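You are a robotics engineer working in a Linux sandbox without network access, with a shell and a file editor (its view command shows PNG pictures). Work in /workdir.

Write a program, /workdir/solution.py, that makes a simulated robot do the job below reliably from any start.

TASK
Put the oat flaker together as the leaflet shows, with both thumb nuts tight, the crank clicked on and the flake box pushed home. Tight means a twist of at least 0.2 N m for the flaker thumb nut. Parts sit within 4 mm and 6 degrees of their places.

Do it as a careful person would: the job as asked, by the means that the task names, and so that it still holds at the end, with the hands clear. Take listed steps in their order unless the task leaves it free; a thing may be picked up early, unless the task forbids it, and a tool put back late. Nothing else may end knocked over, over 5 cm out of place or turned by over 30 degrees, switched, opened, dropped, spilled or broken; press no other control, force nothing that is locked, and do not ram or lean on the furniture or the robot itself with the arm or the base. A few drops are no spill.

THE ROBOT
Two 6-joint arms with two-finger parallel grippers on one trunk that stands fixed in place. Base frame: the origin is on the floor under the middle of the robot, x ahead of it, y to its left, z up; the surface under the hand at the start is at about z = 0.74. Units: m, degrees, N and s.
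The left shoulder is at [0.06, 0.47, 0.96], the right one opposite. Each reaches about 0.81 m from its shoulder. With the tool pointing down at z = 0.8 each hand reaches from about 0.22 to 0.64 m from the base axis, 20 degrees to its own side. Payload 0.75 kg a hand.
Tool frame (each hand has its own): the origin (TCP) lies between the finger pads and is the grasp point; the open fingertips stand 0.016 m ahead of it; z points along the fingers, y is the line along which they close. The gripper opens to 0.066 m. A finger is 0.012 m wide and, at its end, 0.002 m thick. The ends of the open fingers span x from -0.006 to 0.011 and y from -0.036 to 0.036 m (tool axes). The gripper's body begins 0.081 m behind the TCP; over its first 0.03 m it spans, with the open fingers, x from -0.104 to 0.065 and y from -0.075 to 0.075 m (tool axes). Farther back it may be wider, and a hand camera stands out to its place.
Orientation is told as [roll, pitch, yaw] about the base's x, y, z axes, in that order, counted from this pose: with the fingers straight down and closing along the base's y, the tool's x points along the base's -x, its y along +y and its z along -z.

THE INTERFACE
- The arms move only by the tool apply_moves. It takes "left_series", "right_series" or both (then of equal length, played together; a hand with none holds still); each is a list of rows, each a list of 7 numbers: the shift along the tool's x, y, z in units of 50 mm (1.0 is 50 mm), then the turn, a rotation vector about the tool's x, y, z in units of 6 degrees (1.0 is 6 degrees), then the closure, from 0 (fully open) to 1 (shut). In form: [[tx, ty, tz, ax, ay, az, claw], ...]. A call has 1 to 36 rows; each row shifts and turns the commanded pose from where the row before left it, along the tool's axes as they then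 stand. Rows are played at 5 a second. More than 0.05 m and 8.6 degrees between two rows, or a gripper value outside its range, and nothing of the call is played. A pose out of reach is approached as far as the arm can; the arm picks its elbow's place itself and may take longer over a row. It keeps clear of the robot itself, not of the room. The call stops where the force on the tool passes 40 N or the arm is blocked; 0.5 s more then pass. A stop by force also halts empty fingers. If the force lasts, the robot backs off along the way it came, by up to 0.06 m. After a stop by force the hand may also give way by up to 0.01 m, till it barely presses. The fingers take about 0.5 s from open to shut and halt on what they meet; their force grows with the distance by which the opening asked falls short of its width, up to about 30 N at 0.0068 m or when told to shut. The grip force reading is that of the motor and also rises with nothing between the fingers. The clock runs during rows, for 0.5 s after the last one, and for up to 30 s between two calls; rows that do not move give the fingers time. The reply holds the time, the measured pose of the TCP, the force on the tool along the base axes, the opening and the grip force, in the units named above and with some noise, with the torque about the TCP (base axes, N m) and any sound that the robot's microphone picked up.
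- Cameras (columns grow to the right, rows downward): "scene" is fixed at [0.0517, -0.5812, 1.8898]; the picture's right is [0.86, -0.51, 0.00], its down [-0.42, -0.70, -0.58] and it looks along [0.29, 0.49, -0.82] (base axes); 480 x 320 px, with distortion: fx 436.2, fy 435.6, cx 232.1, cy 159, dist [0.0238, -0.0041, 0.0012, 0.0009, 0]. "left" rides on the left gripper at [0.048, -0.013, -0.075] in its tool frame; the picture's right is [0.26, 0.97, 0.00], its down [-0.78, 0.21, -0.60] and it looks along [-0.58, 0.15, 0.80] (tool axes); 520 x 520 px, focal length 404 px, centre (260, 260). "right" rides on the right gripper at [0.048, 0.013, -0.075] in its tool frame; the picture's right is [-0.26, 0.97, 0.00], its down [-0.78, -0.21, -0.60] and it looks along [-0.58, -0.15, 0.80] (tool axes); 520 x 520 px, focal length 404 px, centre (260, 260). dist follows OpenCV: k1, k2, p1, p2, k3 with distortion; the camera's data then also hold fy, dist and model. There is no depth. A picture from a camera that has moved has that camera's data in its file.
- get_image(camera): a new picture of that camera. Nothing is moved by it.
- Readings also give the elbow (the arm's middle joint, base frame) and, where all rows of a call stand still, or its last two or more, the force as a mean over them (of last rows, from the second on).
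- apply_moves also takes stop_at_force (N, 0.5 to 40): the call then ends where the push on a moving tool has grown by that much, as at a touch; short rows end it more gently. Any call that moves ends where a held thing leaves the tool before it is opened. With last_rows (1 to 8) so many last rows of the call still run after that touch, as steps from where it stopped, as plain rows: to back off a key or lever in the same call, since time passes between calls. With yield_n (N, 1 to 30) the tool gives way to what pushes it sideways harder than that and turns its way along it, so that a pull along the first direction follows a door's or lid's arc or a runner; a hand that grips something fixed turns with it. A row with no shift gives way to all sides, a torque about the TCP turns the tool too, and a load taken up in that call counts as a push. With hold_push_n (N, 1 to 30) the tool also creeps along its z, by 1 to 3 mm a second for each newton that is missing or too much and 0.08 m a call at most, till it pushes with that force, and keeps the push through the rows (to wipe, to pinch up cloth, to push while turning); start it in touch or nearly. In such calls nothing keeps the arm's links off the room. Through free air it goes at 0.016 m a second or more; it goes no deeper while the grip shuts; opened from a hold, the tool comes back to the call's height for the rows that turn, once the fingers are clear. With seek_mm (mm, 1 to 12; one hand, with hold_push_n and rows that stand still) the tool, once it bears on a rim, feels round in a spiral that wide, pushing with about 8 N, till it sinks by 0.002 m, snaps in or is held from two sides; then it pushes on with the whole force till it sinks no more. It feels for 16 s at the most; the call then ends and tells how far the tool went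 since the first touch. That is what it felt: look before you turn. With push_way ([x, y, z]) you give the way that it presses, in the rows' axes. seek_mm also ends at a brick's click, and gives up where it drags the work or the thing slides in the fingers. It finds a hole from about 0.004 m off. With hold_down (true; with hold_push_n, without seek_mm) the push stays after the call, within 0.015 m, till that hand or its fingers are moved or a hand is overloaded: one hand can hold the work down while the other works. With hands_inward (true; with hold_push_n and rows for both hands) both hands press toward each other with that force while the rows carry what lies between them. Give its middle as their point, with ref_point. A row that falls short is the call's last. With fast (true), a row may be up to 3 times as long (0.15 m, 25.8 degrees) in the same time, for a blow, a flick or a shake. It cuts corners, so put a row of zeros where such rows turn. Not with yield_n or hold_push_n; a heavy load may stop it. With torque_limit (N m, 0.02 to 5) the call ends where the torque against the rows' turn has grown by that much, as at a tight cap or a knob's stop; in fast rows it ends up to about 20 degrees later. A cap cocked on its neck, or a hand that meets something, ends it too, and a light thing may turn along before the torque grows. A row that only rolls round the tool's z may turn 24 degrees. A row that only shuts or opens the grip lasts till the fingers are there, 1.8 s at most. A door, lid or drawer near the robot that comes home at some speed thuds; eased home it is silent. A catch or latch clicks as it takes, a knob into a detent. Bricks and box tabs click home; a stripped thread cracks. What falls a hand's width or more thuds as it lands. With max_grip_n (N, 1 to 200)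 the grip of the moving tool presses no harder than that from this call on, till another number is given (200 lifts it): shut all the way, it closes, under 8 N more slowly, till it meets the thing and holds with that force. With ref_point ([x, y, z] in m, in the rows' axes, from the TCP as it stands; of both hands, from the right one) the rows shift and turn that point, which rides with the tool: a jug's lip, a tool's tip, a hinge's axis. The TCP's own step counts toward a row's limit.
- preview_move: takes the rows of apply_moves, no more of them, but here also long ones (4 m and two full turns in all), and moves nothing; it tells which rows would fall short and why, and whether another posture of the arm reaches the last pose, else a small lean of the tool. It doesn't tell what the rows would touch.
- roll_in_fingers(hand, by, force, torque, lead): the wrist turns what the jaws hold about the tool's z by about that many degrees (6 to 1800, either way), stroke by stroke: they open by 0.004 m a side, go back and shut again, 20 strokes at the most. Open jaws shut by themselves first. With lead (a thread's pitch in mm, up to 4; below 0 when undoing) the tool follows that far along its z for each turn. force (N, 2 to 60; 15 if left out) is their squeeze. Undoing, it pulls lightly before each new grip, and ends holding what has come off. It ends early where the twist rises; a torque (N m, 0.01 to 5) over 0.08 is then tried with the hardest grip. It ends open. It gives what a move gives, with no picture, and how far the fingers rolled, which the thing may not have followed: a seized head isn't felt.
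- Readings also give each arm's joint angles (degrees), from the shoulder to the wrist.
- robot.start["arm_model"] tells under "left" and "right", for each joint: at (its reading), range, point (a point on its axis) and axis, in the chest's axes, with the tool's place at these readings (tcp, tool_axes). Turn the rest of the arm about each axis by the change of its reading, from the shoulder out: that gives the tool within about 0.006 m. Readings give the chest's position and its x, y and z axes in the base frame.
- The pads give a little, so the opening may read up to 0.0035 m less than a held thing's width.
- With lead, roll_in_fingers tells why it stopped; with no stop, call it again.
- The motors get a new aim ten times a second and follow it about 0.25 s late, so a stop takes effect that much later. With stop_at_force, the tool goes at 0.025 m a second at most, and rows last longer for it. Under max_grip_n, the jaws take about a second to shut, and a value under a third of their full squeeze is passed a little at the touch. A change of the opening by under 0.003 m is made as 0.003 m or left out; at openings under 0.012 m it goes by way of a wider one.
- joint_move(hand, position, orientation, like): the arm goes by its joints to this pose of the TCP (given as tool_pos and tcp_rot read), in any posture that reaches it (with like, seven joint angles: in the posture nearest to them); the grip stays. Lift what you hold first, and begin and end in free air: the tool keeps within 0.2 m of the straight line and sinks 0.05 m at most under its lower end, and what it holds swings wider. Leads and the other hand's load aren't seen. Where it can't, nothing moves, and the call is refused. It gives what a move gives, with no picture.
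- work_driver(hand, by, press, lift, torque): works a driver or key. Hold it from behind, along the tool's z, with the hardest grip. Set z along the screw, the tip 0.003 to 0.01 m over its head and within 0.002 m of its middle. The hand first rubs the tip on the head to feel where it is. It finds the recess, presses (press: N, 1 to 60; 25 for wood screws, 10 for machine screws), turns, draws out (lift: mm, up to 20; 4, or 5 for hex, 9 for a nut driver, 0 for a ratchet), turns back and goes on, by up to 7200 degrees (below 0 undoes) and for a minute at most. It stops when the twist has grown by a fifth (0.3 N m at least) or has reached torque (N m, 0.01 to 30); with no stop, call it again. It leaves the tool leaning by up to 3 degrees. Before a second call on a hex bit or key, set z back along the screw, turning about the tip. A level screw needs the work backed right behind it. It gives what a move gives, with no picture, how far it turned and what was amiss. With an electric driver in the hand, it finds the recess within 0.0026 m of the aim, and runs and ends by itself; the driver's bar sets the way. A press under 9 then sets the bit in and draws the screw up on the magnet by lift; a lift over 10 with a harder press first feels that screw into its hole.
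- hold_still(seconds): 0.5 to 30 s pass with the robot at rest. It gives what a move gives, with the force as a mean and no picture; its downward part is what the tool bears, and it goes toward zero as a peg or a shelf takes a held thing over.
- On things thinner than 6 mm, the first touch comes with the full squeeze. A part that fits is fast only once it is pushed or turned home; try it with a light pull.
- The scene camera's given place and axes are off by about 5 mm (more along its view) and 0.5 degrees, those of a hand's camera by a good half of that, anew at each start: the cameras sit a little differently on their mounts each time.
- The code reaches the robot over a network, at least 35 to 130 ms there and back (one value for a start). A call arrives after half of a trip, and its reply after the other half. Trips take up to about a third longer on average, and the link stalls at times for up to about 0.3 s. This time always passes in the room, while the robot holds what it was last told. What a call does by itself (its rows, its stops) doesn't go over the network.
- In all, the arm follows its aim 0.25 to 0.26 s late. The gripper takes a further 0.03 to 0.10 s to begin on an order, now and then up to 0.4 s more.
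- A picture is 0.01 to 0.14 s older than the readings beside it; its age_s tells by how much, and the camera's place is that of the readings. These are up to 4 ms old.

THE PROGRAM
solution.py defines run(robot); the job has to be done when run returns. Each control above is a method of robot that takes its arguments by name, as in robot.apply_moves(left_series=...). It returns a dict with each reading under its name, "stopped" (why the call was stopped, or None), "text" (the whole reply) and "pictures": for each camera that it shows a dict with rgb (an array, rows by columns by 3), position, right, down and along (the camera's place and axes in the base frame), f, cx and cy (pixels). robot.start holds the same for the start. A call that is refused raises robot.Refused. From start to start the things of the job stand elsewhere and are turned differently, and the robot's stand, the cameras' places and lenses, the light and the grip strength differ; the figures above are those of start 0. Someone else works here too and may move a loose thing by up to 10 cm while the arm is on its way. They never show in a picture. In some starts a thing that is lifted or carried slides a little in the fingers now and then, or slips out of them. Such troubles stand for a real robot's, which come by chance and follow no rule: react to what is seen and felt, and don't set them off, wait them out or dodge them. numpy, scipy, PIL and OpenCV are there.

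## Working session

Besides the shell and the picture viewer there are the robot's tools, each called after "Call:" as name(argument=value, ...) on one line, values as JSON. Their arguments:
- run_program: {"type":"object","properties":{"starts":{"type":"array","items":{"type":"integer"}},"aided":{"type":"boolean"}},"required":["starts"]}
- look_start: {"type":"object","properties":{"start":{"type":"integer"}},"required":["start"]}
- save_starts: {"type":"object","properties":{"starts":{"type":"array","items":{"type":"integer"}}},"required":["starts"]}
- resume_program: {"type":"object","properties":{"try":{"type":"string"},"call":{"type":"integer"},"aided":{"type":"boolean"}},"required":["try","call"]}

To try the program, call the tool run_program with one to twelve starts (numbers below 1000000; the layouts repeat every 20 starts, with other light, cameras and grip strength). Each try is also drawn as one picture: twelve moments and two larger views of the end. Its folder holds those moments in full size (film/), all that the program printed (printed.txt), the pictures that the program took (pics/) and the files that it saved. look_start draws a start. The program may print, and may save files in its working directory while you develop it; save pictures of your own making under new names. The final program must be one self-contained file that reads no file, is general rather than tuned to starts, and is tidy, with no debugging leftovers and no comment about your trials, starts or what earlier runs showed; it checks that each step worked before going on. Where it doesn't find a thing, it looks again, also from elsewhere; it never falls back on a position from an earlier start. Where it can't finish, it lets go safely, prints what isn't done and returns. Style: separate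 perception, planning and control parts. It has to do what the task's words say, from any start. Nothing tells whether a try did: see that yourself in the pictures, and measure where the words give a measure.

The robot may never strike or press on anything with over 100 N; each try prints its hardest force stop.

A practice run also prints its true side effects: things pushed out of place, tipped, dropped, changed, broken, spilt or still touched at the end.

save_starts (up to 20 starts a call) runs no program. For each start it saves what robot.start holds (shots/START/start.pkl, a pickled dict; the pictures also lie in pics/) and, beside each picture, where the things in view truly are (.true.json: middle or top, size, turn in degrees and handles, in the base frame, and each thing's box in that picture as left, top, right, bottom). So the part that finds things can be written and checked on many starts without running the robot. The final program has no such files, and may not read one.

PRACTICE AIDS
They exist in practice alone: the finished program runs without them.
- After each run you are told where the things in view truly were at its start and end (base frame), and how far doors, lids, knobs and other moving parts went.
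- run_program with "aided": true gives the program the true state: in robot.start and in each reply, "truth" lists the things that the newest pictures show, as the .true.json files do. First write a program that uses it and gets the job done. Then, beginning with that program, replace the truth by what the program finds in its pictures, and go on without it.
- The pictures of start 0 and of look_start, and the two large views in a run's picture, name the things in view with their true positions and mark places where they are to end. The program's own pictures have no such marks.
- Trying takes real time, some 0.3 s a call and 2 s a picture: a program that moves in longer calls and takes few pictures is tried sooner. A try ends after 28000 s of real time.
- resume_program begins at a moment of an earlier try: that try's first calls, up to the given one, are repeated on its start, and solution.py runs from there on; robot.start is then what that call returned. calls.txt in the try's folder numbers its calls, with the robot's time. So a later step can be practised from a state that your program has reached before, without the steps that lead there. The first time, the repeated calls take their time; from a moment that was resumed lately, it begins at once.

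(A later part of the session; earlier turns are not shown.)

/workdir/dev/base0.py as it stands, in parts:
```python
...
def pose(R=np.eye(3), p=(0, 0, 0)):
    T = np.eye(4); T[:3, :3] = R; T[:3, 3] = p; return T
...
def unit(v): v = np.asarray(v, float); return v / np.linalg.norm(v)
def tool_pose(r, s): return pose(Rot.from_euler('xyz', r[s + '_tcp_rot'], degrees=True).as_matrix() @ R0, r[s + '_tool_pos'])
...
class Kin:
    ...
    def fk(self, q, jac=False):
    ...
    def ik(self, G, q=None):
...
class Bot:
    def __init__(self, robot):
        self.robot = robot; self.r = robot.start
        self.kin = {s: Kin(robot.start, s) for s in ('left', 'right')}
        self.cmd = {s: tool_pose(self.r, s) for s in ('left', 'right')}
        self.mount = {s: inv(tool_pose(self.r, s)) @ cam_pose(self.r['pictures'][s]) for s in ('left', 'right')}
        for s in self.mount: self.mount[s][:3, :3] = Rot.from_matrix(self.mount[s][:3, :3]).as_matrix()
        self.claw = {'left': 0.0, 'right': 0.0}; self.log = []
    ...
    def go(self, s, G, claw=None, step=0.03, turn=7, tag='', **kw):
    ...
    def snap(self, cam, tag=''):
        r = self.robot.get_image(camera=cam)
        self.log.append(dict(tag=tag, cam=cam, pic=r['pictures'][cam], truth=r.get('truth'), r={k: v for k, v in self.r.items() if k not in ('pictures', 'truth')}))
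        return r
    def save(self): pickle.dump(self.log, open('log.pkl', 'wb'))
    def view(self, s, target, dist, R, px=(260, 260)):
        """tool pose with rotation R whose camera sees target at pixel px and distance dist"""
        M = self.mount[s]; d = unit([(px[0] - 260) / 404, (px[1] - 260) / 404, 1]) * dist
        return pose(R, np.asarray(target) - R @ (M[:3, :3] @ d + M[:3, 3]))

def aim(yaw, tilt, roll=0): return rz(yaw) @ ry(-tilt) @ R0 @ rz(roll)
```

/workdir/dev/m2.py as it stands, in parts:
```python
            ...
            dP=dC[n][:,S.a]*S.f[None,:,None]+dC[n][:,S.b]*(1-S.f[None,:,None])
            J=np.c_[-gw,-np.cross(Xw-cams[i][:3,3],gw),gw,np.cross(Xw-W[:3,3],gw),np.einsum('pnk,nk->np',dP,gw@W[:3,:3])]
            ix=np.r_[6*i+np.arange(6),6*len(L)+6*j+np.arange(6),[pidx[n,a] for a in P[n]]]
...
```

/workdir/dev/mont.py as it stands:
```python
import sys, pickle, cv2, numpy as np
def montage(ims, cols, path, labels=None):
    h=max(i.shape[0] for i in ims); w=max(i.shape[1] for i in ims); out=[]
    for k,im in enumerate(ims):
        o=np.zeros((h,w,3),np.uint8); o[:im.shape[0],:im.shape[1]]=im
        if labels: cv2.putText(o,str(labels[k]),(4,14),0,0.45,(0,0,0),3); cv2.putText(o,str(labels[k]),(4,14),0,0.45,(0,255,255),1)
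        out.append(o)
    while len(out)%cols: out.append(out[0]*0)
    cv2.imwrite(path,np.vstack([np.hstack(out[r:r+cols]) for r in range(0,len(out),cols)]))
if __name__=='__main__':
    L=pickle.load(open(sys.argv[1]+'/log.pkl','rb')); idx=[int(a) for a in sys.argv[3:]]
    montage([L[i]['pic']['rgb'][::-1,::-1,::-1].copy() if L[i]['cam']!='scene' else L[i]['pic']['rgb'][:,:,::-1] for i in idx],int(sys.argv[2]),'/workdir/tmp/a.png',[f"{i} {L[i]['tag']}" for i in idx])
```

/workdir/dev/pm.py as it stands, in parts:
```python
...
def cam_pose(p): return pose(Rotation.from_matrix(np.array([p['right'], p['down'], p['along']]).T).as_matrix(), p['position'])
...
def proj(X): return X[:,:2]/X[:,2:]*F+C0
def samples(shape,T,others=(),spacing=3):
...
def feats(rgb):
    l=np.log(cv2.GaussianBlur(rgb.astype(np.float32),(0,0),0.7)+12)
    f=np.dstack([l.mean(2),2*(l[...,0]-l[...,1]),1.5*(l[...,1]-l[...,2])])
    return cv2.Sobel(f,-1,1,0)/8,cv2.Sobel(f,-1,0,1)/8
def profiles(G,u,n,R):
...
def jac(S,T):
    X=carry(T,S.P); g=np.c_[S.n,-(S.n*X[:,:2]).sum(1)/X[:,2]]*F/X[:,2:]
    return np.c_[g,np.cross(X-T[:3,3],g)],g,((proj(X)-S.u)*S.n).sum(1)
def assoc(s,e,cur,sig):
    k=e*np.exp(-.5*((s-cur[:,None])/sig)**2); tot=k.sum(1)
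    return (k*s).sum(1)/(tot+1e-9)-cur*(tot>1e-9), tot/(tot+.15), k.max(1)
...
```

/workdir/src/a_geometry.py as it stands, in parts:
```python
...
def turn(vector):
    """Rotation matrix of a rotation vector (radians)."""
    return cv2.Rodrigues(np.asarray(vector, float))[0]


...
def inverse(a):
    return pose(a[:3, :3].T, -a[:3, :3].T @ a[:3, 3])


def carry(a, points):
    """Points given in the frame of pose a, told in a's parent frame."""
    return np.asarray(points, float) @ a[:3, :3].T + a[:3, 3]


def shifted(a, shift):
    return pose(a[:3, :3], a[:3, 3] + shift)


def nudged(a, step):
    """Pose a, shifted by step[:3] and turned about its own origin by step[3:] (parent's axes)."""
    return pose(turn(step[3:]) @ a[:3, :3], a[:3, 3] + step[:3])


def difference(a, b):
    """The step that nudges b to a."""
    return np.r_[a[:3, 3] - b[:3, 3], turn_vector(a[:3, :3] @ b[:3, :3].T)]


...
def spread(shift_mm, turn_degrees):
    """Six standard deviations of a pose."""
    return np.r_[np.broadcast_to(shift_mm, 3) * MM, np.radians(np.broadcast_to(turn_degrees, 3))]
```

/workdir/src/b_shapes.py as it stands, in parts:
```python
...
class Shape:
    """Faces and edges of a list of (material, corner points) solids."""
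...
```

View /workdir/tmp/a.png

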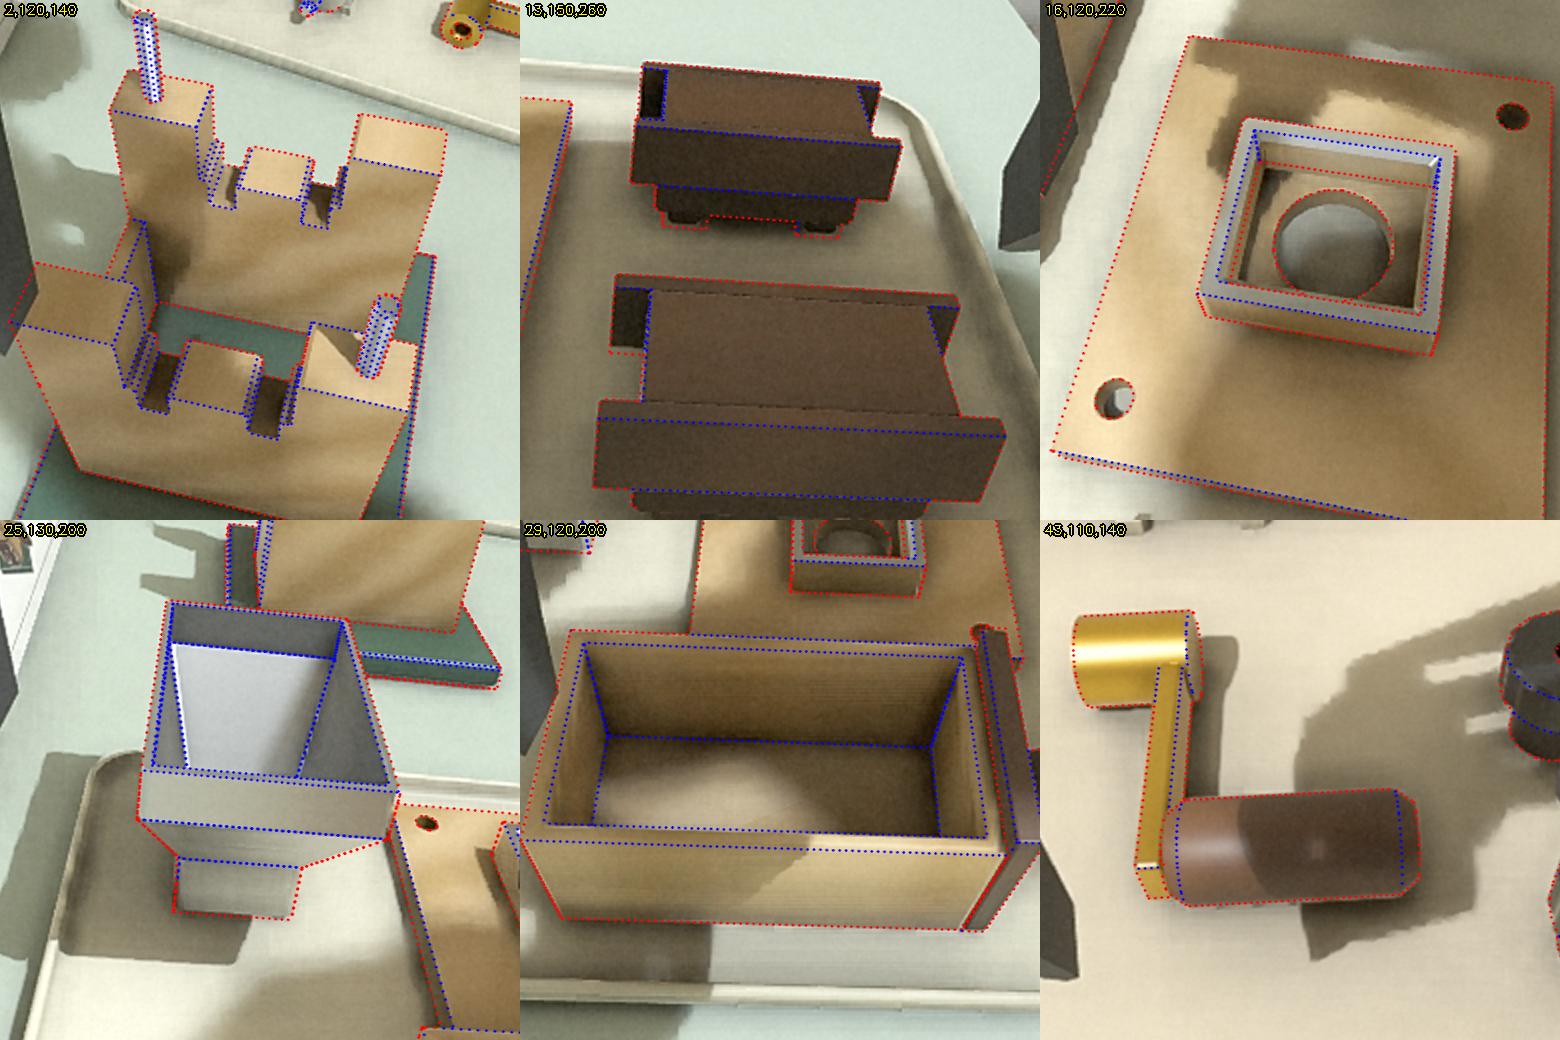

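```bash
cd /workdir/dev
cat > m4.py <<'EOF'
from pm import *
import base0
from scipy.optimize import least_squares
np.set_printoptions(precision=2,suppress=True,linewidth=200)
L=pickle.load(open('/workdir/runs/004_start15/log.pkl','rb')); st=pickle.load(open('/workdir/shots/15/start.pkl','rb'))
P,things,cams=pickle.load(open('/workdir/tmp/m2.pkl','rb'))
for s in ('left','right'):
    k=base0.Kin(st,s); A=[];Y=[];I=[];GG=[];JJ=[];QQ=[]
    for i,l in enumerate(L):
        if l['cam']!=s or i in(9,15,18,33): continue
        q=np.radians(l['r'][s+'_joint angles'])[[0,1,3,4,5,6]]; C=cam_pose(l['pic']); d=difference(cams[i],C)
        T=np.eye(4); ax=[];pt=[]
        for j in range(6):
            ax.append(T[:3,:3]@k.axis[j]); pt.append(carry(T,k.point[j])); R=turn(k.axis[j]*(q[j]-k.at[j])); T=T@pose(R,k.point[j]-R@k.point[j])
        T=T@k.T0; ax=np.array(ax); pt=np.array(pt)
        J=np.vstack([np.cross(ax,C[:3,3]-pt).T,ax.T])
        ms=[(1,.8,(pt[1]+2*pt[2])/3),(2,.7,(pt[2]+pt[4])/2),(4,.15,(pt[4]+pt[5])/2),(5,.8,carry(T,[-.01,0,-.1]))]
        tau=np.array([sum(m*np.cross(c-pt[j],[0,0,-9.81])@ax[j] for n,m,c in ms if n>=j) for j in range(6)])
        M=np.kron(np.eye(2),T[:3,:3])
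        A.append(np.c_[J,M,J*tau,J*np.tanh(tau/.05)]); Y.append(d); I.append(i); GG.append(tau); JJ.append(J); QQ.append(q)
    A=np.array(A);Y=np.array(Y); W=1/spread(1,.25)
    for name,pr in (('offsets',np.r_[np.radians([3]*6),spread(3,.3),[1e-9]*12]),('+flex',np.r_[np.radians([3]*6),spread(3,.3),np.radians([3]*6),[1e-9]*6]),('+lash',np.r_[np.radians([3]*6),spread(3,.3),np.radians([3]*12)])):
        B=(A*W[None,:,None]).reshape(-1,24); x=np.linalg.solve(B.T@B+np.diag(pr**-2.),B.T@(Y*W).ravel()); r=Y-A@x
        print(s,name,r[:,:3].std(0)*1000,np.degrees(r[:,3:].std(0)),'\n   off',np.degrees(x[:6]),'mount',x[6:9]*1000,np.degrees(x[9:12]),'flex',np.degrees(x[12:18]),'lash',np.degrees(x[18:]))
    for n,i in enumerate(I):
        dq=np.linalg.lstsq(JJ[n]*W[:,None],(Y[n]-A[n][:,6:12]@x[6:12])*W,rcond=None)[0]
        if s=='left': print(i,np.degrees(dq),GG[n][1:],np.degrees(QQ[n]).round())
EOF
python3 m4.py
```

```text
left offsets [1.22 2.19 1.14] [0.15 0.14 0.16] 
   off [-0.71  1.46 -2.14  0.77  3.78 -3.05] mount [-2.15  0.88  0.83] [-0.14  0.02  0.02] flex [ 0. -0. -0. -0.  0.  0.] lash [ 0.  0. -0. -0.  0.  0.]
left +flex [1.18 2.22 0.64] [0.18 0.14 0.14] 
   off [-0.72  2.28 -2.39  0.76  3.58 -3.06] mount [-2.21  0.81 -0.31] [-0.12  0.03  0.02] flex [ 0.   -0.1   0.1  -0.51 -0.06  0.08] lash [ 0.  0. -0.  0. -0.  0.]
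left +lash [1.19 2.21 0.64] [0.19 0.14 0.14] 
   off [-0.72  1.14 -1.18  0.77  3.59 -3.06] mount [-2.2   0.82 -0.33] [-0.13  0.04  0.02] flex [ 0.   -0.1   0.09 -0.58  0.15  0.06] lash [ 0.    1.14 -1.18  0.02 -0.06  1.24]
0 [-0.84  1.8  -2.61  0.68  4.05 -3.27] [ 8.07  3.86  0.06  0.05 -0.  ] [47. 29. 66. -0. 85. 47.]
1 [-0.94  1.37 -1.76  0.74  3.53 -3.48] [ 7.47  3.82  0.    0.06 -0.  ] [41. 23. 78. -0. 81. -4.]
2 [-1.04  1.34 -1.76  0.83  3.44 -3.54] [ 7.63  3.83 -0.06  0.04  0.  ] [ 34.  24.  74.  -0.  82. -56.]
3 [-1.11  2.35 -3.65  0.96  4.6  -3.66] [ 8.73  3.8  -0.08 -0.02  0.  ] [  31.   38.   52.   -0.   91. -104.]
4 [-0.9   0.01  0.55  0.87  2.33 -2.99] [ 9.62  3.52  0.2  -0.19  0.  ] [ 46.  58.  20. -20. 120. -52.]
5 [-0.92  1.5  -1.94  0.64  3.77 -3.25] [ 6.19  3.65 -0.39  0.01  0.  ] [ 12.  12. 100.  26.  66. -88.]
6 [-1.58  1.22 -0.89  2.02  2.86 -5.01] [ 4.08  3.87 -0.03  0.43 -0.  ] [ 40.  -9. 125.   3.  40.  -7.]
7 [-1.31  1.04 -1.01  1.01  2.88 -3.8 ] [ 5.54  3.77  0.33  0.17 -0.  ] [ 64.   4. 109. -25.  54.  67.]
8 [-0.8   2.72 -4.5   0.62  4.96 -3.31] [ 9.16  3.82  0.08  0.   -0.  ] [46. 43. 44. -0. 93. 86.]
10 [-0.77  1.73 -2.03  0.57  3.49 -2.89] [4.97 2.42 0.02 0.08 0.  ] [ 24.  12. 131.   0.  37.  22.]
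11 [-0.73  1.61 -1.85  0.28  3.44 -2.61] [ 4.94  2.37 -0.02  0.08 -0.  ] [ 23.  12. 131.  -0.  36. -30.]
12 [-1.41  1.55 -1.8   1.35  3.4  -4.24] [ 4.98  2.35 -0.05  0.02 -0.  ] [ 21.  12. 130.  -0.  37. -81.]
13 [-0.47  1.79 -2.2   0.63  3.71 -2.64] [ 4.92  2.24 -0.26 -0.29 -0.  ] [  -5.   13.  129.   31.   51. -131.]
14 [-0.71  1.46 -2.26  0.62  3.9  -2.88] [ 6.81  2.41 -0.02 -0.36  0.  ] [ 22.  31. 103.   2.  76.   3.]
16 [-0.57  1.77 -2.2   0.62  3.6  -2.79] [5.92 3.01 0.02 0.08 0.  ] [ 18.  15. 115.  -0.  50.  15.]
17 [-0.42  1.61 -1.95  0.34  3.42 -2.39] [ 5.89  2.98 -0.04  0.07 -0.  ] [ 14.  15. 115.  -0.  49. -39.]
19 [-0.4   1.5  -2.09  0.87  3.55 -2.54] [ 6.65  2.87 -0.32 -0.26 -0.  ] [ -12.   24.  103.   25.   66. -127.]
20 [-0.53  1.76 -2.88  0.6   4.17 -2.69] [ 8.2   3.07  0.   -0.36  0.  ] [16. 40. 76. -0. 94. -1.]
21 [-0.92  1.86 -2.49  0.85  3.71 -3.32] [ 6.37  2.97  0.17 -0.01  0.  ] [ 27.  20. 110. -13.  50.  93.]
22 [-0.57  1.87 -2.64  0.78  3.91 -2.85] [7.71 3.58 0.02 0.08 0.  ] [16. 28. 86.  0. 66. 14.]
23 [-0.61  1.68 -2.32  0.86  3.71 -2.98] [ 7.66  3.53 -0.05  0.06  0.  ] [ 12.  28.  87.   0.  66. -40.]
24 [-0.65  1.79 -2.62  0.8   3.92 -3.  ] [ 8.08  3.55 -0.08 -0.01  0.  ] [ 10.  32.  79.   0.  69. -93.]
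25 [-0.3   1.95 -3.07  0.69  4.16 -2.28] [ 8.46  3.45 -0.38 -0.2   0.  ] [  -9.   39.   71.   23.   81. -116.]
26 [-0.67  2.13 -3.17  0.66  4.17 -2.94] [8.16 3.57 0.21 0.02 0.  ] [ 24.  33.  79. -11.  66.  86.]
27 [-0.35  1.78 -1.93  0.87  3.15 -2.76] [5.63 3.21 0.   0.08 0.  ] [  3.  10. 115.   0.  54.   1.]
28 [-0.37  1.84 -2.14  0.94  3.47 -2.96] [ 5.7   3.18 -0.06  0.04  0.  ] [ -3.  11. 114.   0.  55. -56.]
29 [-0.58  1.56 -1.91  1.02  3.35 -2.96] [ 6.29  3.21 -0.07 -0.03  0.  ] [  -5.   17.  106.    0.   58. -107.]
30 [-0.24  1.5  -2.05  1.06  3.51 -2.37] [ 7.44  3.13 -0.31 -0.3  -0.  ] [ -25.   30.   88.   20.   79. -134.]
31 [-0.48  1.53 -2.43  0.83  3.74 -2.92] [ 8.09  3.2   0.06 -0.35  0.  ] [  6.  37.  75.  -6.  98. -11.]
32 [-0.62  1.98 -2.4   0.85  3.51 -2.9 ] [5.95 3.18 0.17 0.05 0.  ] [ 14.  14. 112. -12.  51.  79.]
right offsets [0.55 1.44 0.49] [0.27 0.19 0.15] 
   off [ 0.27 -0.16  0.15  0.53 -0.61 -2.46] mount [ 3.88  0.38 -2.2 ] [ 0.47  0.23 -0.02] flex [ 0.  0.  0.  0. -0. -0.] lash [ 0. -0.  0.  0. -0. -0.]
right +flex [0.53 1.27 0.48] [0.3  0.18 0.11] 
   off [ 0.27  0.04 -0.53  0.56 -0.64 -2.45] mount [ 3.74  0.46 -2.21] [ 0.45  0.19 -0.02] flex [ 0.   -0.03  0.24  0.87 -0.29 -0.06] lash [ 0.  0. -0. -0.  0. -0.]
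right +lash [0.54 1.28 0.48] [0.3  0.17 0.11] 
   off [ 0.27  0.03 -0.26  0.56 -0.67 -2.43] mount [ 3.68  0.46 -2.25] [ 0.44  0.17 -0.02] flex [ 0.   -0.03  0.24  0.89 -0.7  -0.04] lash [ 0.    0.03 -0.26  0.01  0.09 -0.85]
```

```bash
cd /workdir
cat > dev/ex4.py <<'EOF'
def run(robot):
    b = Bot(robot)
    b.show = lambda *a: None
    b.go('right', pose(aim(-20, 70), [0.5, -0.5, 1.2]))
    b.go('left', pose(aim(-10, 70), [0.5, 0.35, 1.2]))
    for s in ('left', 'right'):
        for c in (0, .15, .3, .45, .6, .8, 1.0, .55):
            b.go(s, b.cmd[s], claw=c); b.r = robot.hold_still(seconds=0.5); b.snap(s, str(b.r[s + '_finger_gap']))
    b.go('left', pose(aim(0, 0), [0.36, 0.1, 0.95]), claw=0)
    for yaw in (0, -45, -90):
        b.go('left', pose(aim(yaw, 0), [0.36, 0.1, 0.95]))
        b.go('right', b.view('right', [0.36, 0.1, 1.02], 0.36, aim(80, 54)), claw=0); b.snap('right', 'side')
    b.save()
EOF
cat dev/base0.py dev/ex4.py > solution.py
```

```text
(no output)
```

Call:
run_program(starts=[15])

```text
start 15: the program ran to its end; ended at 52 s after 60 calls; force stops 0; side effects: none; picture: runs/006_start15/film.png
truly, at the start (base frame, m): short-axle roller middle [0.551, -0.14, 0.759], turned -147.0 degrees; long-axle roller middle [0.484, -0.144, 0.759], turned 147.0 degrees; bearing block middle [0.339, 0.341, 0.758], turned -90.0 degrees; bearing block middle [0.338, 0.406, 0.758], turned -90.0 degrees; flaker cover middle [0.433, 0.363, 0.755], turned -90.0 degrees; hopper middle [0.538, 0.352, 0.78], turned 0.0 degrees; flake box middle [0.446, 0.461, 0.77], turned -90.0 degrees; flaker thumb nut middle [0.373, -0.2, 0.757], turned -100.0 degrees; flaker thumb nut middle [0.319, -0.191, 0.757], turned -100.0 degrees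; crank middle [0.378, -0.127, 0.755], turned 170.0 degrees; oat flaker frame middle [0.475, 0.13, 0.817], turned -90.0 degrees; flaker parts tray middle [0.438, 0.401, 0.745], turned -90.0 degrees; flaker fittings tray middle [0.437, -0.151, 0.745], turned -100.0 degrees; flaker leaflet middle [0.731, 0.148, 0.873], turned -86.0 degrees
truly, at the end (base frame, m): short-axle roller middle [0.551, -0.14, 0.759], turned -147.0 degrees; long-axle roller middle [0.484, -0.144, 0.759], turned 147.0 degrees; bearing block middle [0.339, 0.341, 0.758], turned -90.0 degrees; bearing block middle [0.338, 0.406, 0.758], turned -90.0 degrees; flaker cover middle [0.433, 0.363, 0.755], turned -90.0 degrees; hopper middle [0.538, 0.352, 0.78], turned 0.0 degrees; flake box middle [0.446, 0.461, 0.77], turned -90.0 degrees; flaker thumb nut middle [0.373, -0.2, 0.757], turned -100.0 degrees; flaker thumb nut middle [0.319, -0.191, 0.757], turned -100.0 degrees; crank middle [0.378, -0.127, 0.755], turned 170.0 degrees; oat flaker frame middle [0.475, 0.13, 0.817], turned -90.0 degrees; flaker fittings tray middle [0.437, -0.151, 0.745], turned -100.0 degrees; flaker parts tray middle [0.438, 0.401, 0.745], turned -90.0 degrees; flaker leaflet middle [0.731, 0.148, 0.873], turned -86.0 degrees
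```

```bash
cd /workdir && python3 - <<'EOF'
import pickle,cv2,sys
sys.path.insert(0,'/workdir/dev')
from mont import montage
L=pickle.load(open('/workdir/runs/006_start15/log.pkl','rb'))
def c(i): return (255*(L[i]['pic']['rgb'][::-1,::-1,::-1]/255.)**.55).astype('uint8')
idx=[0,4,6,16,17,18]
montage([c(i) for i in idx],3,'/workdir/tmp/b.png',[f"{i} {L[i]['tag']}" for i in idx])
print([l['tag'] for l in L])
EOF
```

```text
['0.0659', '0.056', '0.0461', '0.0358', '0.0259', '0.0131', '0.0', '0.0301', '0.0659', '0.056', '0.0461', '0.0358', '0.0259', '0.0131', '0.0', '0.0301', 'side', 'side', 'side']
```

View /workdir/tmp/b.png

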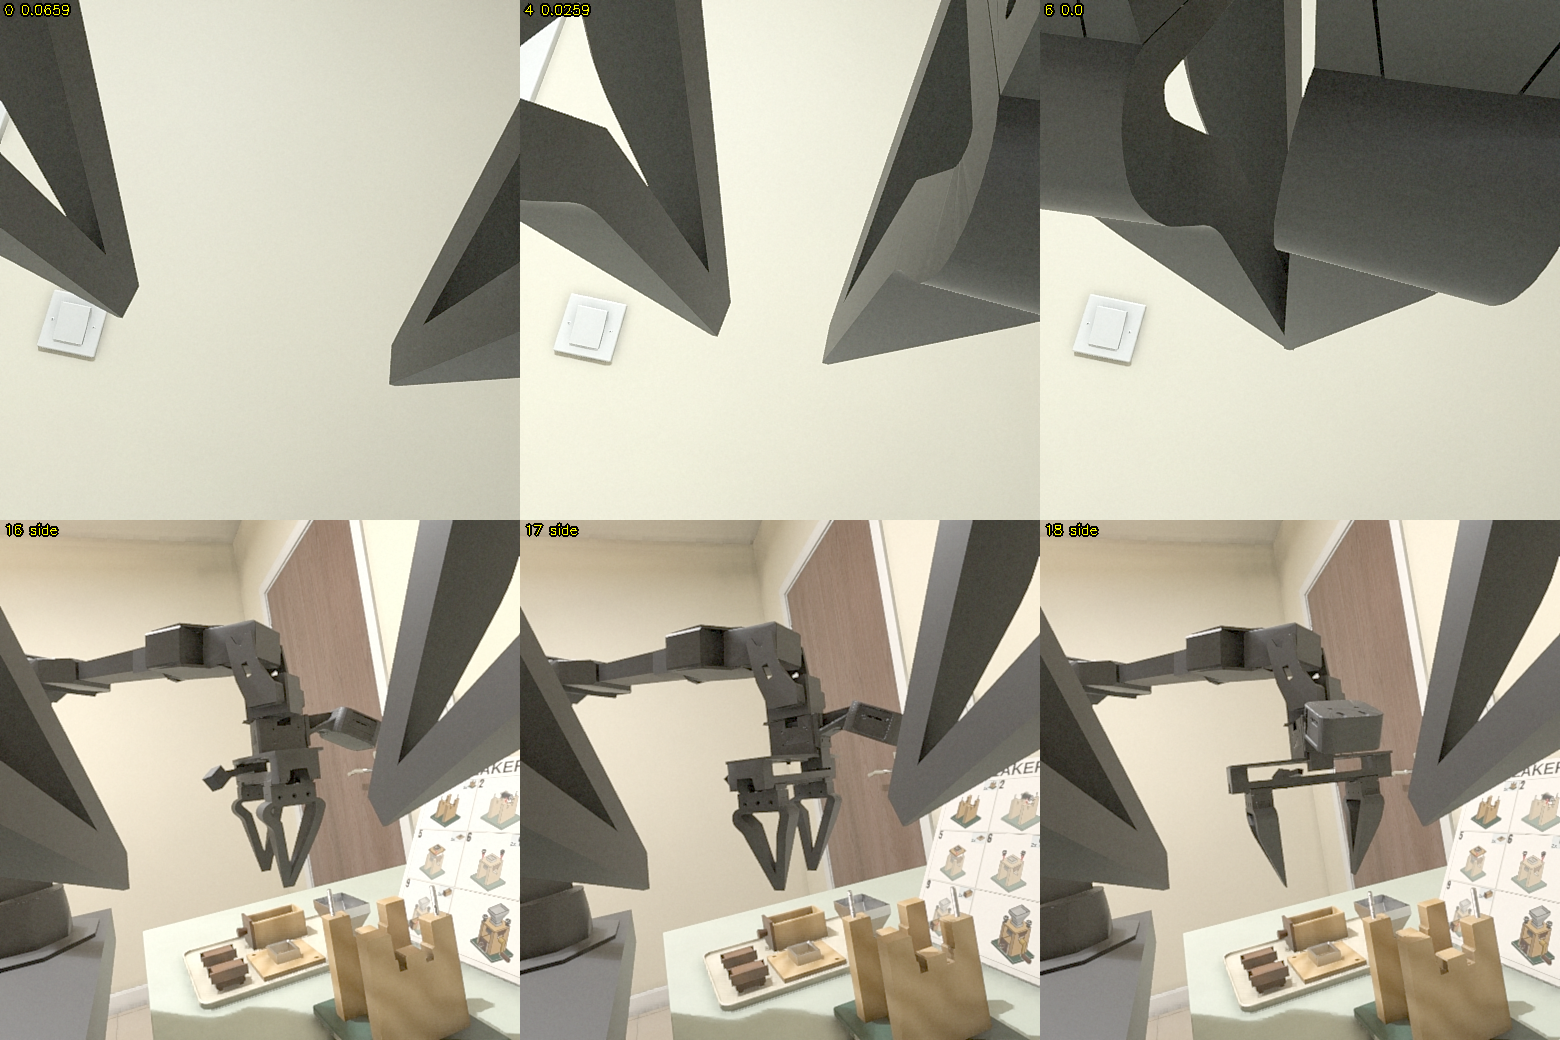

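```bash
cd /workdir/dev && cat > m5.py <<'EOF'
from pm import *
import base0
from scipy.optimize import least_squares
np.set_printoptions(precision=2,suppress=True,linewidth=200)
L=pickle.load(open('/workdir/runs/006_start15/log.pkl','rb'))
data=[]; M={'left':[],'right':[]}
for i in range(20):
    st=pickle.load(open(f'/workdir/shots/{i}/start.pkl','rb'))
    for s in M: data.append(((i,s),66,st['pictures'][s]['rgb'])); M[s].append(inverse(base0.tool_pose(st,s))@cam_pose(st['pictures'][s]))
for l in L[:16]:
    if float(l['tag'])>.02: data.append(((15,l['cam']),float(l['tag'])*1000,l['pic']['rgb']))
for s in M:
    print(s,np.mean(M[s],0)[:3,3]*1000,np.std(M[s],0)[:3,3]*1000); m=np.mean(M[s],0); M[s]=pose(Rotation.from_matrix(m[:3,:3]).as_matrix(),m[:3,3])
mounts={k:M[k[1]] for k,_,_ in data}; keys=list(mounts)
def fing(p,gap):
    pts=np.array([(p.t0,p.ty,p.z0),(p.t1,p.ty,p.z1),(p.t0,p.ty+p.tt,p.z0),(p.t1,p.ty+p.tt,p.z1),(p.b0,p.by,-50),(p.b1,p.by,-50),(p.b0,p.by+p.bt,-50),(p.b1,p.by+p.bt,-50)])
    return [(FINGER,(pts+[0,gap/2,0])*[1,s,1]) for s in (-1,1)]
P=dict(t0=-4,t1=6,ty=0,tt=1,z0=16,z1=16,b0=-22,b1=30,by=2,bt=18); Pp=dict(P)
def corners(p,g): return np.vstack([x for _,x in fing(NS(**p),g)])*MM
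# signed distance to the dark region
SD=[]
for k,g,rgb in data:
    v=cv2.GaussianBlur(rgb.max(2),(0,0),1); m=(v<0.42*np.percentile(v,75)).astype('uint8')
    SD.append(cv2.distanceTransform(1-m,2,5)-cv2.distanceTransform(m,2,5))
Gs=[feats(d[2]) for d in data]
# hand-picked start: pic 0 and 4 corner points (upright view)
def res(x):
    p=dict(zip(P,x[:10])); Mt=inverse(shifted(M['left'],x[10:]*MM)); r=[]
    for g,pts,lines in ((66,{9:(123,317),8:(139,286),1:(390,384),0:(392,346)},{(8,12):(79,0),(11,15):(0,256),(0,4):(520,100),(3,7):(520,377)}),(26,{9:(198,336),8:(210,302),1:(303,363),0:(310,328)},{(8,12):(181,0),(11,15):(0,221),(0,4):(418,0),(3,7):(520,321)})):
        u=519-proj(carry(Mt,corners(p,g)))
        for k,v in pts.items(): r+=list(u[k]-v)
        for (a,b),v in lines.items(): d=unit(u[b]-u[a]); w=v-u[a]; r.append(d[0]*w[1]-d[1]*w[0])
    return np.r_[r,(x[:10]-list(Pp.values()))/5,(x[10:]-[-2.2,.8,0])/.7]
o=least_squares(res,np.r_[list(P.values()),0,0,0]); print(o.x,o.fun); P=dict(zip(P,o.x)); mounts[15,'left']=shifted(M['left'],o.x[10:]*MM)
one=np.ones((520,520),'float32')
for n,(k,g,rgb) in enumerate(data[:40]):
    sh=Shape(fing(NS(**P),g)); S=samples(sh,inverse(M[k[1]]),spacing=8); ok=(S.w==1)&(S.P[:,2]>-.012); best=None
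    D=np.array(list(itertools.product(np.arange(-7,7.1,.5),repeat=3)))*MM
    X=(S.P[ok][None]-M[k[1]][:3,3]-D[:,None])@M[k[1]][:3,:3]; u=np.clip(np.round(X[...,:2]/X[...,2:]*F+C0).astype(int),0,519)
    mounts[k]=shifted(M[k[1]],D[np.minimum(np.abs(SD[n][u[...,1],u[...,0]]),6).sum(1).argmin()])
NV=6*len(keys)+len(P)
for sig in (4,3,3,2,2,1.5,1.5,1,1,1,.7,.7):
    H=np.zeros((NV,NV)); g_=np.zeros(NV); Q=[]
    for n,(k,g,rgb) in enumerate(data):
        sh=Shape(fing(NS(**P),g)); T=inverse(mounts[k]); S=samples(sh,T); w0=(S.w==1)*(S.P[:,2]>-.035)
        dC=np.array([(corners({**P,a:P[a]+.01},g)-corners(P,g))/.01 for a in P])
        s,e=profiles(Gs[n],S.u,S.n,sig*3); _,gc,cur=jac(S,T); r,w,q=assoc(s,e,cur,sig); w=w*w0/sig**2/4; Q.append((q*w0).sum()/w0.sum())
        gw=gc@mounts[k][:3,:3].T; dP=dC[:,S.a]*S.f[None,:,None]+dC[:,S.b]*(1-S.f[None,:,None])
        J=np.c_[-gw,-np.cross(S.P-mounts[k][:3,3],gw),np.einsum('pnk,nk->np',dP,gw)]
        ix=np.r_[6*keys.index(k)+np.arange(6),6*len(keys)+np.arange(len(P))]; H[np.ix_(ix,ix)]+=(J.T*w)@J; g_[ix]+=(J.T*w)@r
    for j,k in enumerate(keys):
        sp=spread(2,.25); ix=6*j+np.arange(6); H[ix,ix]+=sp**-2.; g_[ix]+=difference(M[k[1]],mounts[k])/sp**2
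    ix=np.arange(6*len(keys),NV); H[ix,ix]+=.1
    d=np.linalg.solve(H,g_)
    for j,k in enumerate(keys): mounts[k]=nudged(mounts[k],d[6*j:6*j+6])
    P=dict(zip(P,np.array(list(P.values()))+d[ix]))
print(np.array(Q)); print(' '.join(f'{a}={v:.2f}' for a,v in P.items()))
D=np.array([difference(mounts[k],M[k[1]])/spread(1,1) for k in keys]); print(D[::2].mean(0),D[1::2].mean(0),D.std(0),np.abs(D).max(0),D[30:32])
pickle.dump(mounts,open('/workdir/tmp/mounts.pkl','wb'))
EOF
python3 m5.py
```

```text
left [ 48.21 -12.82 -75.5 ] [0.28 0.22 0.13]
right [ 48.26  12.91 -74.16] [0.65 0.56 0.18]
[ -2.52   7.13   0.38   0.33  15.89  16.   -23.73  22.06   5.64  21.37  -2.06  -0.16  -0.  ] [-0.16  0.6  -0.05  0.54 -1.21 -0.36 -0.28 -0.32  1.09 -0.73 -0.65 -0.37 -1.18 -0.03 -0.46  1.06  0.19 -0.62  0.67 -1.28 -2.1   0.6  -0.4   0.29  0.3   0.23  0.08 -0.13 -0.02 -0.   -0.35 -1.59  0.73
  0.67  0.2  -1.37 -0.  ]
[0.91 0.86 0.91 0.94 0.9  0.95 0.85 0.77 0.84 0.91 0.92 0.88 0.88 0.92 0.91 0.87 0.93 0.9  0.92 0.88 0.9  0.88 0.91 0.96 0.85 0.87 0.86 0.88 0.92 0.95 0.94 0.87 0.82 0.88 0.57 0.93 0.91 0.93 0.86
 0.94 0.95 0.98 0.94 0.89 0.95 0.92 0.96 0.98 0.94 0.9  0.95 0.92]
t0=-1.64 t1=8.28 ty=0.08 tt=1.80 z0=15.75 z1=15.85 b0=-24.84 b1=21.53 by=6.48 bt=24.22
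[ 0.22 -0.    0.93  0.01  0.01 -0.2 ] [-0.22 -0.08 -0.93  0.06 -0.01  0.03] [2.31 1.6  3.35 0.15 0.14 0.2 ] [4.7  3.14 6.51 0.36 0.27 0.78] [[-1.33 -0.63  1.1  -0.23 -0.04 -0.04]
 [ 3.49  0.31 -3.15  0.36  0.15  0.28]]
```

```bash
cd /workdir
cat > dev/ex5.py <<'EOF'
def run(robot):
    b = Bot(robot)
    show = b.show
    b.show = lambda *a: None
    b.go('left', pose(aim(0, 0), [0.33, 0.4, 1.05]))
    s = 'right'; k = b.kin[s]
    data = []
    def rec(tag):
        data.append((tag, b.r['t'], b.cmd[s].copy(), {a: v for a, v in b.r.items() if a.startswith(s) or 'chest' in a}))
    for n, G in enumerate((pose(aim(50, 15), [0.42, -0.02, 0.98]), pose(aim(20, 0), [0.42, -0.3, 0.9]))):
        b.go(s, G); rec('go')
        for i in range(6): b.r = robot.hold_still(seconds=0.5); rec('wait')
        q0, _ = k.ik(G)
        sg = np.array([1, 1, -1, 1, 1, 1])
        for d in (3, 0, -3, 0):
            b.go(s, k.fk(q0 + np.radians(d) * sg), step=0.01, turn=2); rec(f'all{d}')
            for i in range(3): b.r = robot.hold_still(seconds=0.5); rec('wait')
        for i in range(12):
            b.go(s, k.fk(q0 + np.radians(0.1 * (i + 1)) * sg)); rec('fine')
    pickle.dump(data, open('sys.pkl', 'wb'))
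    b.show = show
    F = np.array([t for t in robot.get_image(camera='scene')['truth'] + robot.start['truth'] if 'frame' in t['name']][0]['centre'])
    G = pose(aim(30, 0), [F[0] - .14, F[1] - 0.03, 0.80])
    b.r = robot.joint_move(hand=s, position=G[:3, 3].tolist(), orientation=[0, 0, 30]); b.cmd[s] = G; show(s, 'jm')
    b.go(s, G, claw=1, tag='zero')
    H = G.copy(); H[2, 3] = 0.72
    b.go(s, H, step=0.005, stop_at_force=4, tag='touch')
    b.go(s, b.cmd[s], tag='zero')
    for z in (0.85, 0.77): H[2, 3] = z; b.go(s, H, step=0.015)
    b.r = robot.apply_moves(right_series=[[0] * 6 + [1]] * 15, hold_push_n=6); show(s, 'push'); print(b.r['text'][-300:])
    b.go(s, b.cmd[s], tag='zero')
    for z in (0.85, 0.80): H[2, 3] = z; b.go(s, H, step=0.015)
    b.go(s, pose(aim(40, 0), [F[0] - .2, F[1] - 0.03, 0.95]), claw=0); b.snap(s, 'edge')
    R = aim(0, 30)
    b.go(s, pose(R, F + [-.1, -.037, 0.04]), claw=0.2)
    b.go(s, pose(R, F + [-.03, -.037, -0.03]), step=0.01); b.snap(s, 'at')
    b.go(s, b.cmd[s], claw=1.0); b.snap(s, 'grip')
    for i in range(6):
        G = b.cmd[s].copy(); G[:2, 3] += [-0.022, 0.0]
        b.go(s, G, step=0.006)
        r = b.snap(s, 'pull'); print([(t['centre'], t['yaw'], t['tilt']) for t in r['truth'] + robot.get_image(camera='scene')['truth'] if 'frame' in t['name']][:1])
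    b.go(s, b.T(s)); b.go(s, b.cmd[s], claw=0.2)
    G = b.cmd[s].copy(); G[:3, 3] += [-.03, 0, .15]; b.go(s, G); b.snap(s, 'end')
    b.save()
EOF
cat dev/base0.py dev/ex5.py > solution.py
```

```text
(no output)
```

Call:
run_program(starts=[14], aided=true)

```text
start 14: the program ran to its end; ended at 113 s after 111 calls; force stops 0; side effects: none; picture: runs/007_start14/film.png
truly, at the start (base frame, m): short-axle roller middle [0.577, -0.242, 0.759], turned -143.0 degrees; long-axle roller middle [0.511, -0.25, 0.759], turned 151.0 degrees; bearing block middle [0.393, 0.155, 0.758], turned -88.0 degrees; bearing block middle [0.392, 0.22, 0.758], turned -88.0 degrees; flaker cover middle [0.488, 0.179, 0.755], turned -88.0 degrees; hopper middle [0.593, 0.17, 0.78], turned 2.0 degrees; flake box middle [0.498, 0.278, 0.77], turned -88.0 degrees; flaker thumb nut middle [0.404, -0.315, 0.757], turned -96.0 degrees; flaker thumb nut middle [0.349, -0.309, 0.757], turned -96.0 degrees; crank middle [0.404, -0.241, 0.755], turned 174.0 degrees; flaker parts tray middle [0.492, 0.218, 0.745], turned -88.0 degrees; flaker fittings tray middle [0.464, -0.26, 0.745], turned -96.0 degrees; oat flaker frame middle [0.525, -0.02, 0.817], turned -90.0 degrees
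truly, at the end (base frame, m): short-axle roller middle [0.577, -0.242, 0.759], turned -143.0 degrees; long-axle roller middle [0.511, -0.25, 0.759], turned 151.0 degrees; bearing block middle [0.393, 0.155, 0.758], turned -88.0 degrees; bearing block middle [0.392, 0.22, 0.758], turned -88.0 degrees; flaker cover middle [0.488, 0.179, 0.755], turned -88.0 degrees; hopper middle [0.593, 0.17, 0.78], turned 2.0 degrees; flake box middle [0.498, 0.278, 0.77], turned -88.0 degrees; flaker thumb nut middle [0.404, -0.315, 0.757], turned -96.0 degrees; crank middle [0.404, -0.241, 0.755], turned 174.0 degrees; oat flaker frame middle [0.453, -0.067, 0.817], turned -100.0 degrees; flaker fittings tray middle [0.464, -0.26, 0.745], turned -96.0 degrees; flaker parts tray middle [0.492, 0.218, 0.745], turned -88.0 degrees; flaker leaflet middle [0.786, -0.066, 0.873], turned -92.0 degrees
truly, parts that move: brown gift box lid flap turns from 90 (shut) to 0 (open) degrees: 0 at the start, 0 to 0 on the way, 0 at the end; brown gift box lid turns from 90 (shut) to 0 (open) degrees: 0 at the start, 0 to 0 on the way, 0 at the end
0.0531 g=0.1 q=[56.6, 35.5, 0.0, 81.8, -32.1, 50.2, 74.5] stop=None
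 t=98.8 right p=[0.4845, -0.0548, 0.7854] err=[-10.5   2.2  -1.6] rot=[-0.4  0.8  1.2] F=[-8.3, -5.4, 2.7] M=[0.14, -0.32, 0.12] gap=0.0531 g=0.1 q=[51.7, 49.8, 0.0, 69.9, -32.0, 45.9, 70.1] stop=None
 t=99.8 right p=[0.4808, -0.0442, 0.7872] err=[-14.2  12.8   0.2] rot=[1.  0.3 1.4] F=[-4.4, 0.2, 0.0] M=[0.65, -0.02, 0.27] gap=0.0182 g=32.8 q=[52.5, 50.0, 0.0, 69.3, -32.0, 45.0, 71.0] stop=None
 t=101.2 right p=[0.4748, -0.0479, 0.7869] err=[ 1.8  9.1 -0.1] rot=[ 1.6 -0.4  0.4] F=[11.5, 14.4, 0.3] M=[0.32, -0.06, -0.09] gap=0.0182 g=32.5 q=[53.0, 48.5, 0.0, 72.5, -34.1, 43.5, 75.0] stop=None
[([0.52, -0.029, 0.817], -90.0, 0)]
 t=102.7 right p=[0.4608, -0.0563, 0.7864] err=[ 9.8  0.7 -0.6] rot=[ 1.8 -0.3 -1.1] F=[12.7, 12.6, -1.5] M=[0.4, -0.13, -0.17] gap=0.0182 g=33.1 q=[53.8, 46.2, 0.0, 77.3, -36.0, 42.5, 79.5] stop=None
[([0.509, -0.039, 0.817], -92.0, 0)]
 t=104.2 right p=[0.4463, -0.0636, 0.7861] err=[17.3 -6.6 -0.9] rot=[ 1.8 -0.4 -2.6] F=[12.9, 10.3, -0.8] M=[0.46, -0.14, -0.16] gap=0.0182 g=32.9 q=[54.9, 44.3, 0.0, 81.4, -37.8, 42.1, 83.8] stop=None
[([0.497, -0.048, 0.818], -94.0, 0)]
 t=105.7 right p=[0.4288, -0.0691, 0.7855] err=[ 21.8 -12.1  -1.5] rot=[ 1.8 -0.5 -3.6] F=[12.8, 8.7, -0.4] M=[0.45, -0.35, -0.33] gap=0.0182 g=32.6 q=[56.3, 42.3, 0.0, 85.5, -39.6, 41.6, 88.2] stop=None
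[([0.483, -0.056, 0.817], -96.0, 0)]
 t=107.2 right p=[0.4115, -0.0732, 0.7846] err=[ 26.5 -16.2  -2.4] rot=[ 1.6 -0.5 -4.3] F=[13.2, 7.0, 0.1] M=[0.5, -0.16, -0.16] gap=0.0186 g=32.6 q=[57.9, 40.7, 0.0, 89.0, -41.1, 41.5, 92.0] stop=None
[([0.468, -0.062, 0.817], -98.0, 0)]
 t=108.7 right p=[0.3926, -0.0757, 0.7842] err=[ 29.6 -18.7  -2.8] rot=[ 1.3 -0.5 -4.8] F=[13.8, 5.2, 0.4] M=[0.39, -0.15, -0.18] gap=0.0189 g=32.7 q=[59.8, 39.2, 0.0, 92.1, -42.2, 41.8, 95.5] stop=None
[([0.453, -0.067, 0.817], -100.0, 0)]
 t=109.7 right p=[0.3925, -0.0769, 0.7842] err=[-0.1 -1.2  0. ] rot=[ 0.4  0.1 -0.1] F=[-0.5, 2.9, 4.4] M=[-0.08, -0.1, -0.33] gap=0.0186 g=33.1 q=[59.7, 39.0, 0.0, 92.6, -42.4, 41.3, 96.0] stop=None
 t=110.7 right p=[0.3929, -0.0788, 0.7835] err=[ 0.3 -3.1 -0.7] rot=[-0.1  0.3  0.4] F=[0.6, 0.5, -0.2] M=[0.0, -0.04, 0.03] gap=0.0528 g=0.1 q=[59.5, 39.0, 0.0, 92.7, -42.1, 41.3, 94.9] stop=None
 t=112.5 right p=[0.3644, -0.0859, 0.9211] err=[  1.8 -10.2 -13.1] rot=[-1.4  0.9  0.1] F=[1.0, 0.3, -2.3] M=[0.04, -0.03, 0.03] gap=0.0528 g=0.0 q=[62.3, 22.2, 0.0, 91.4, -32.3, 58.5, 82.2] stop=None
```

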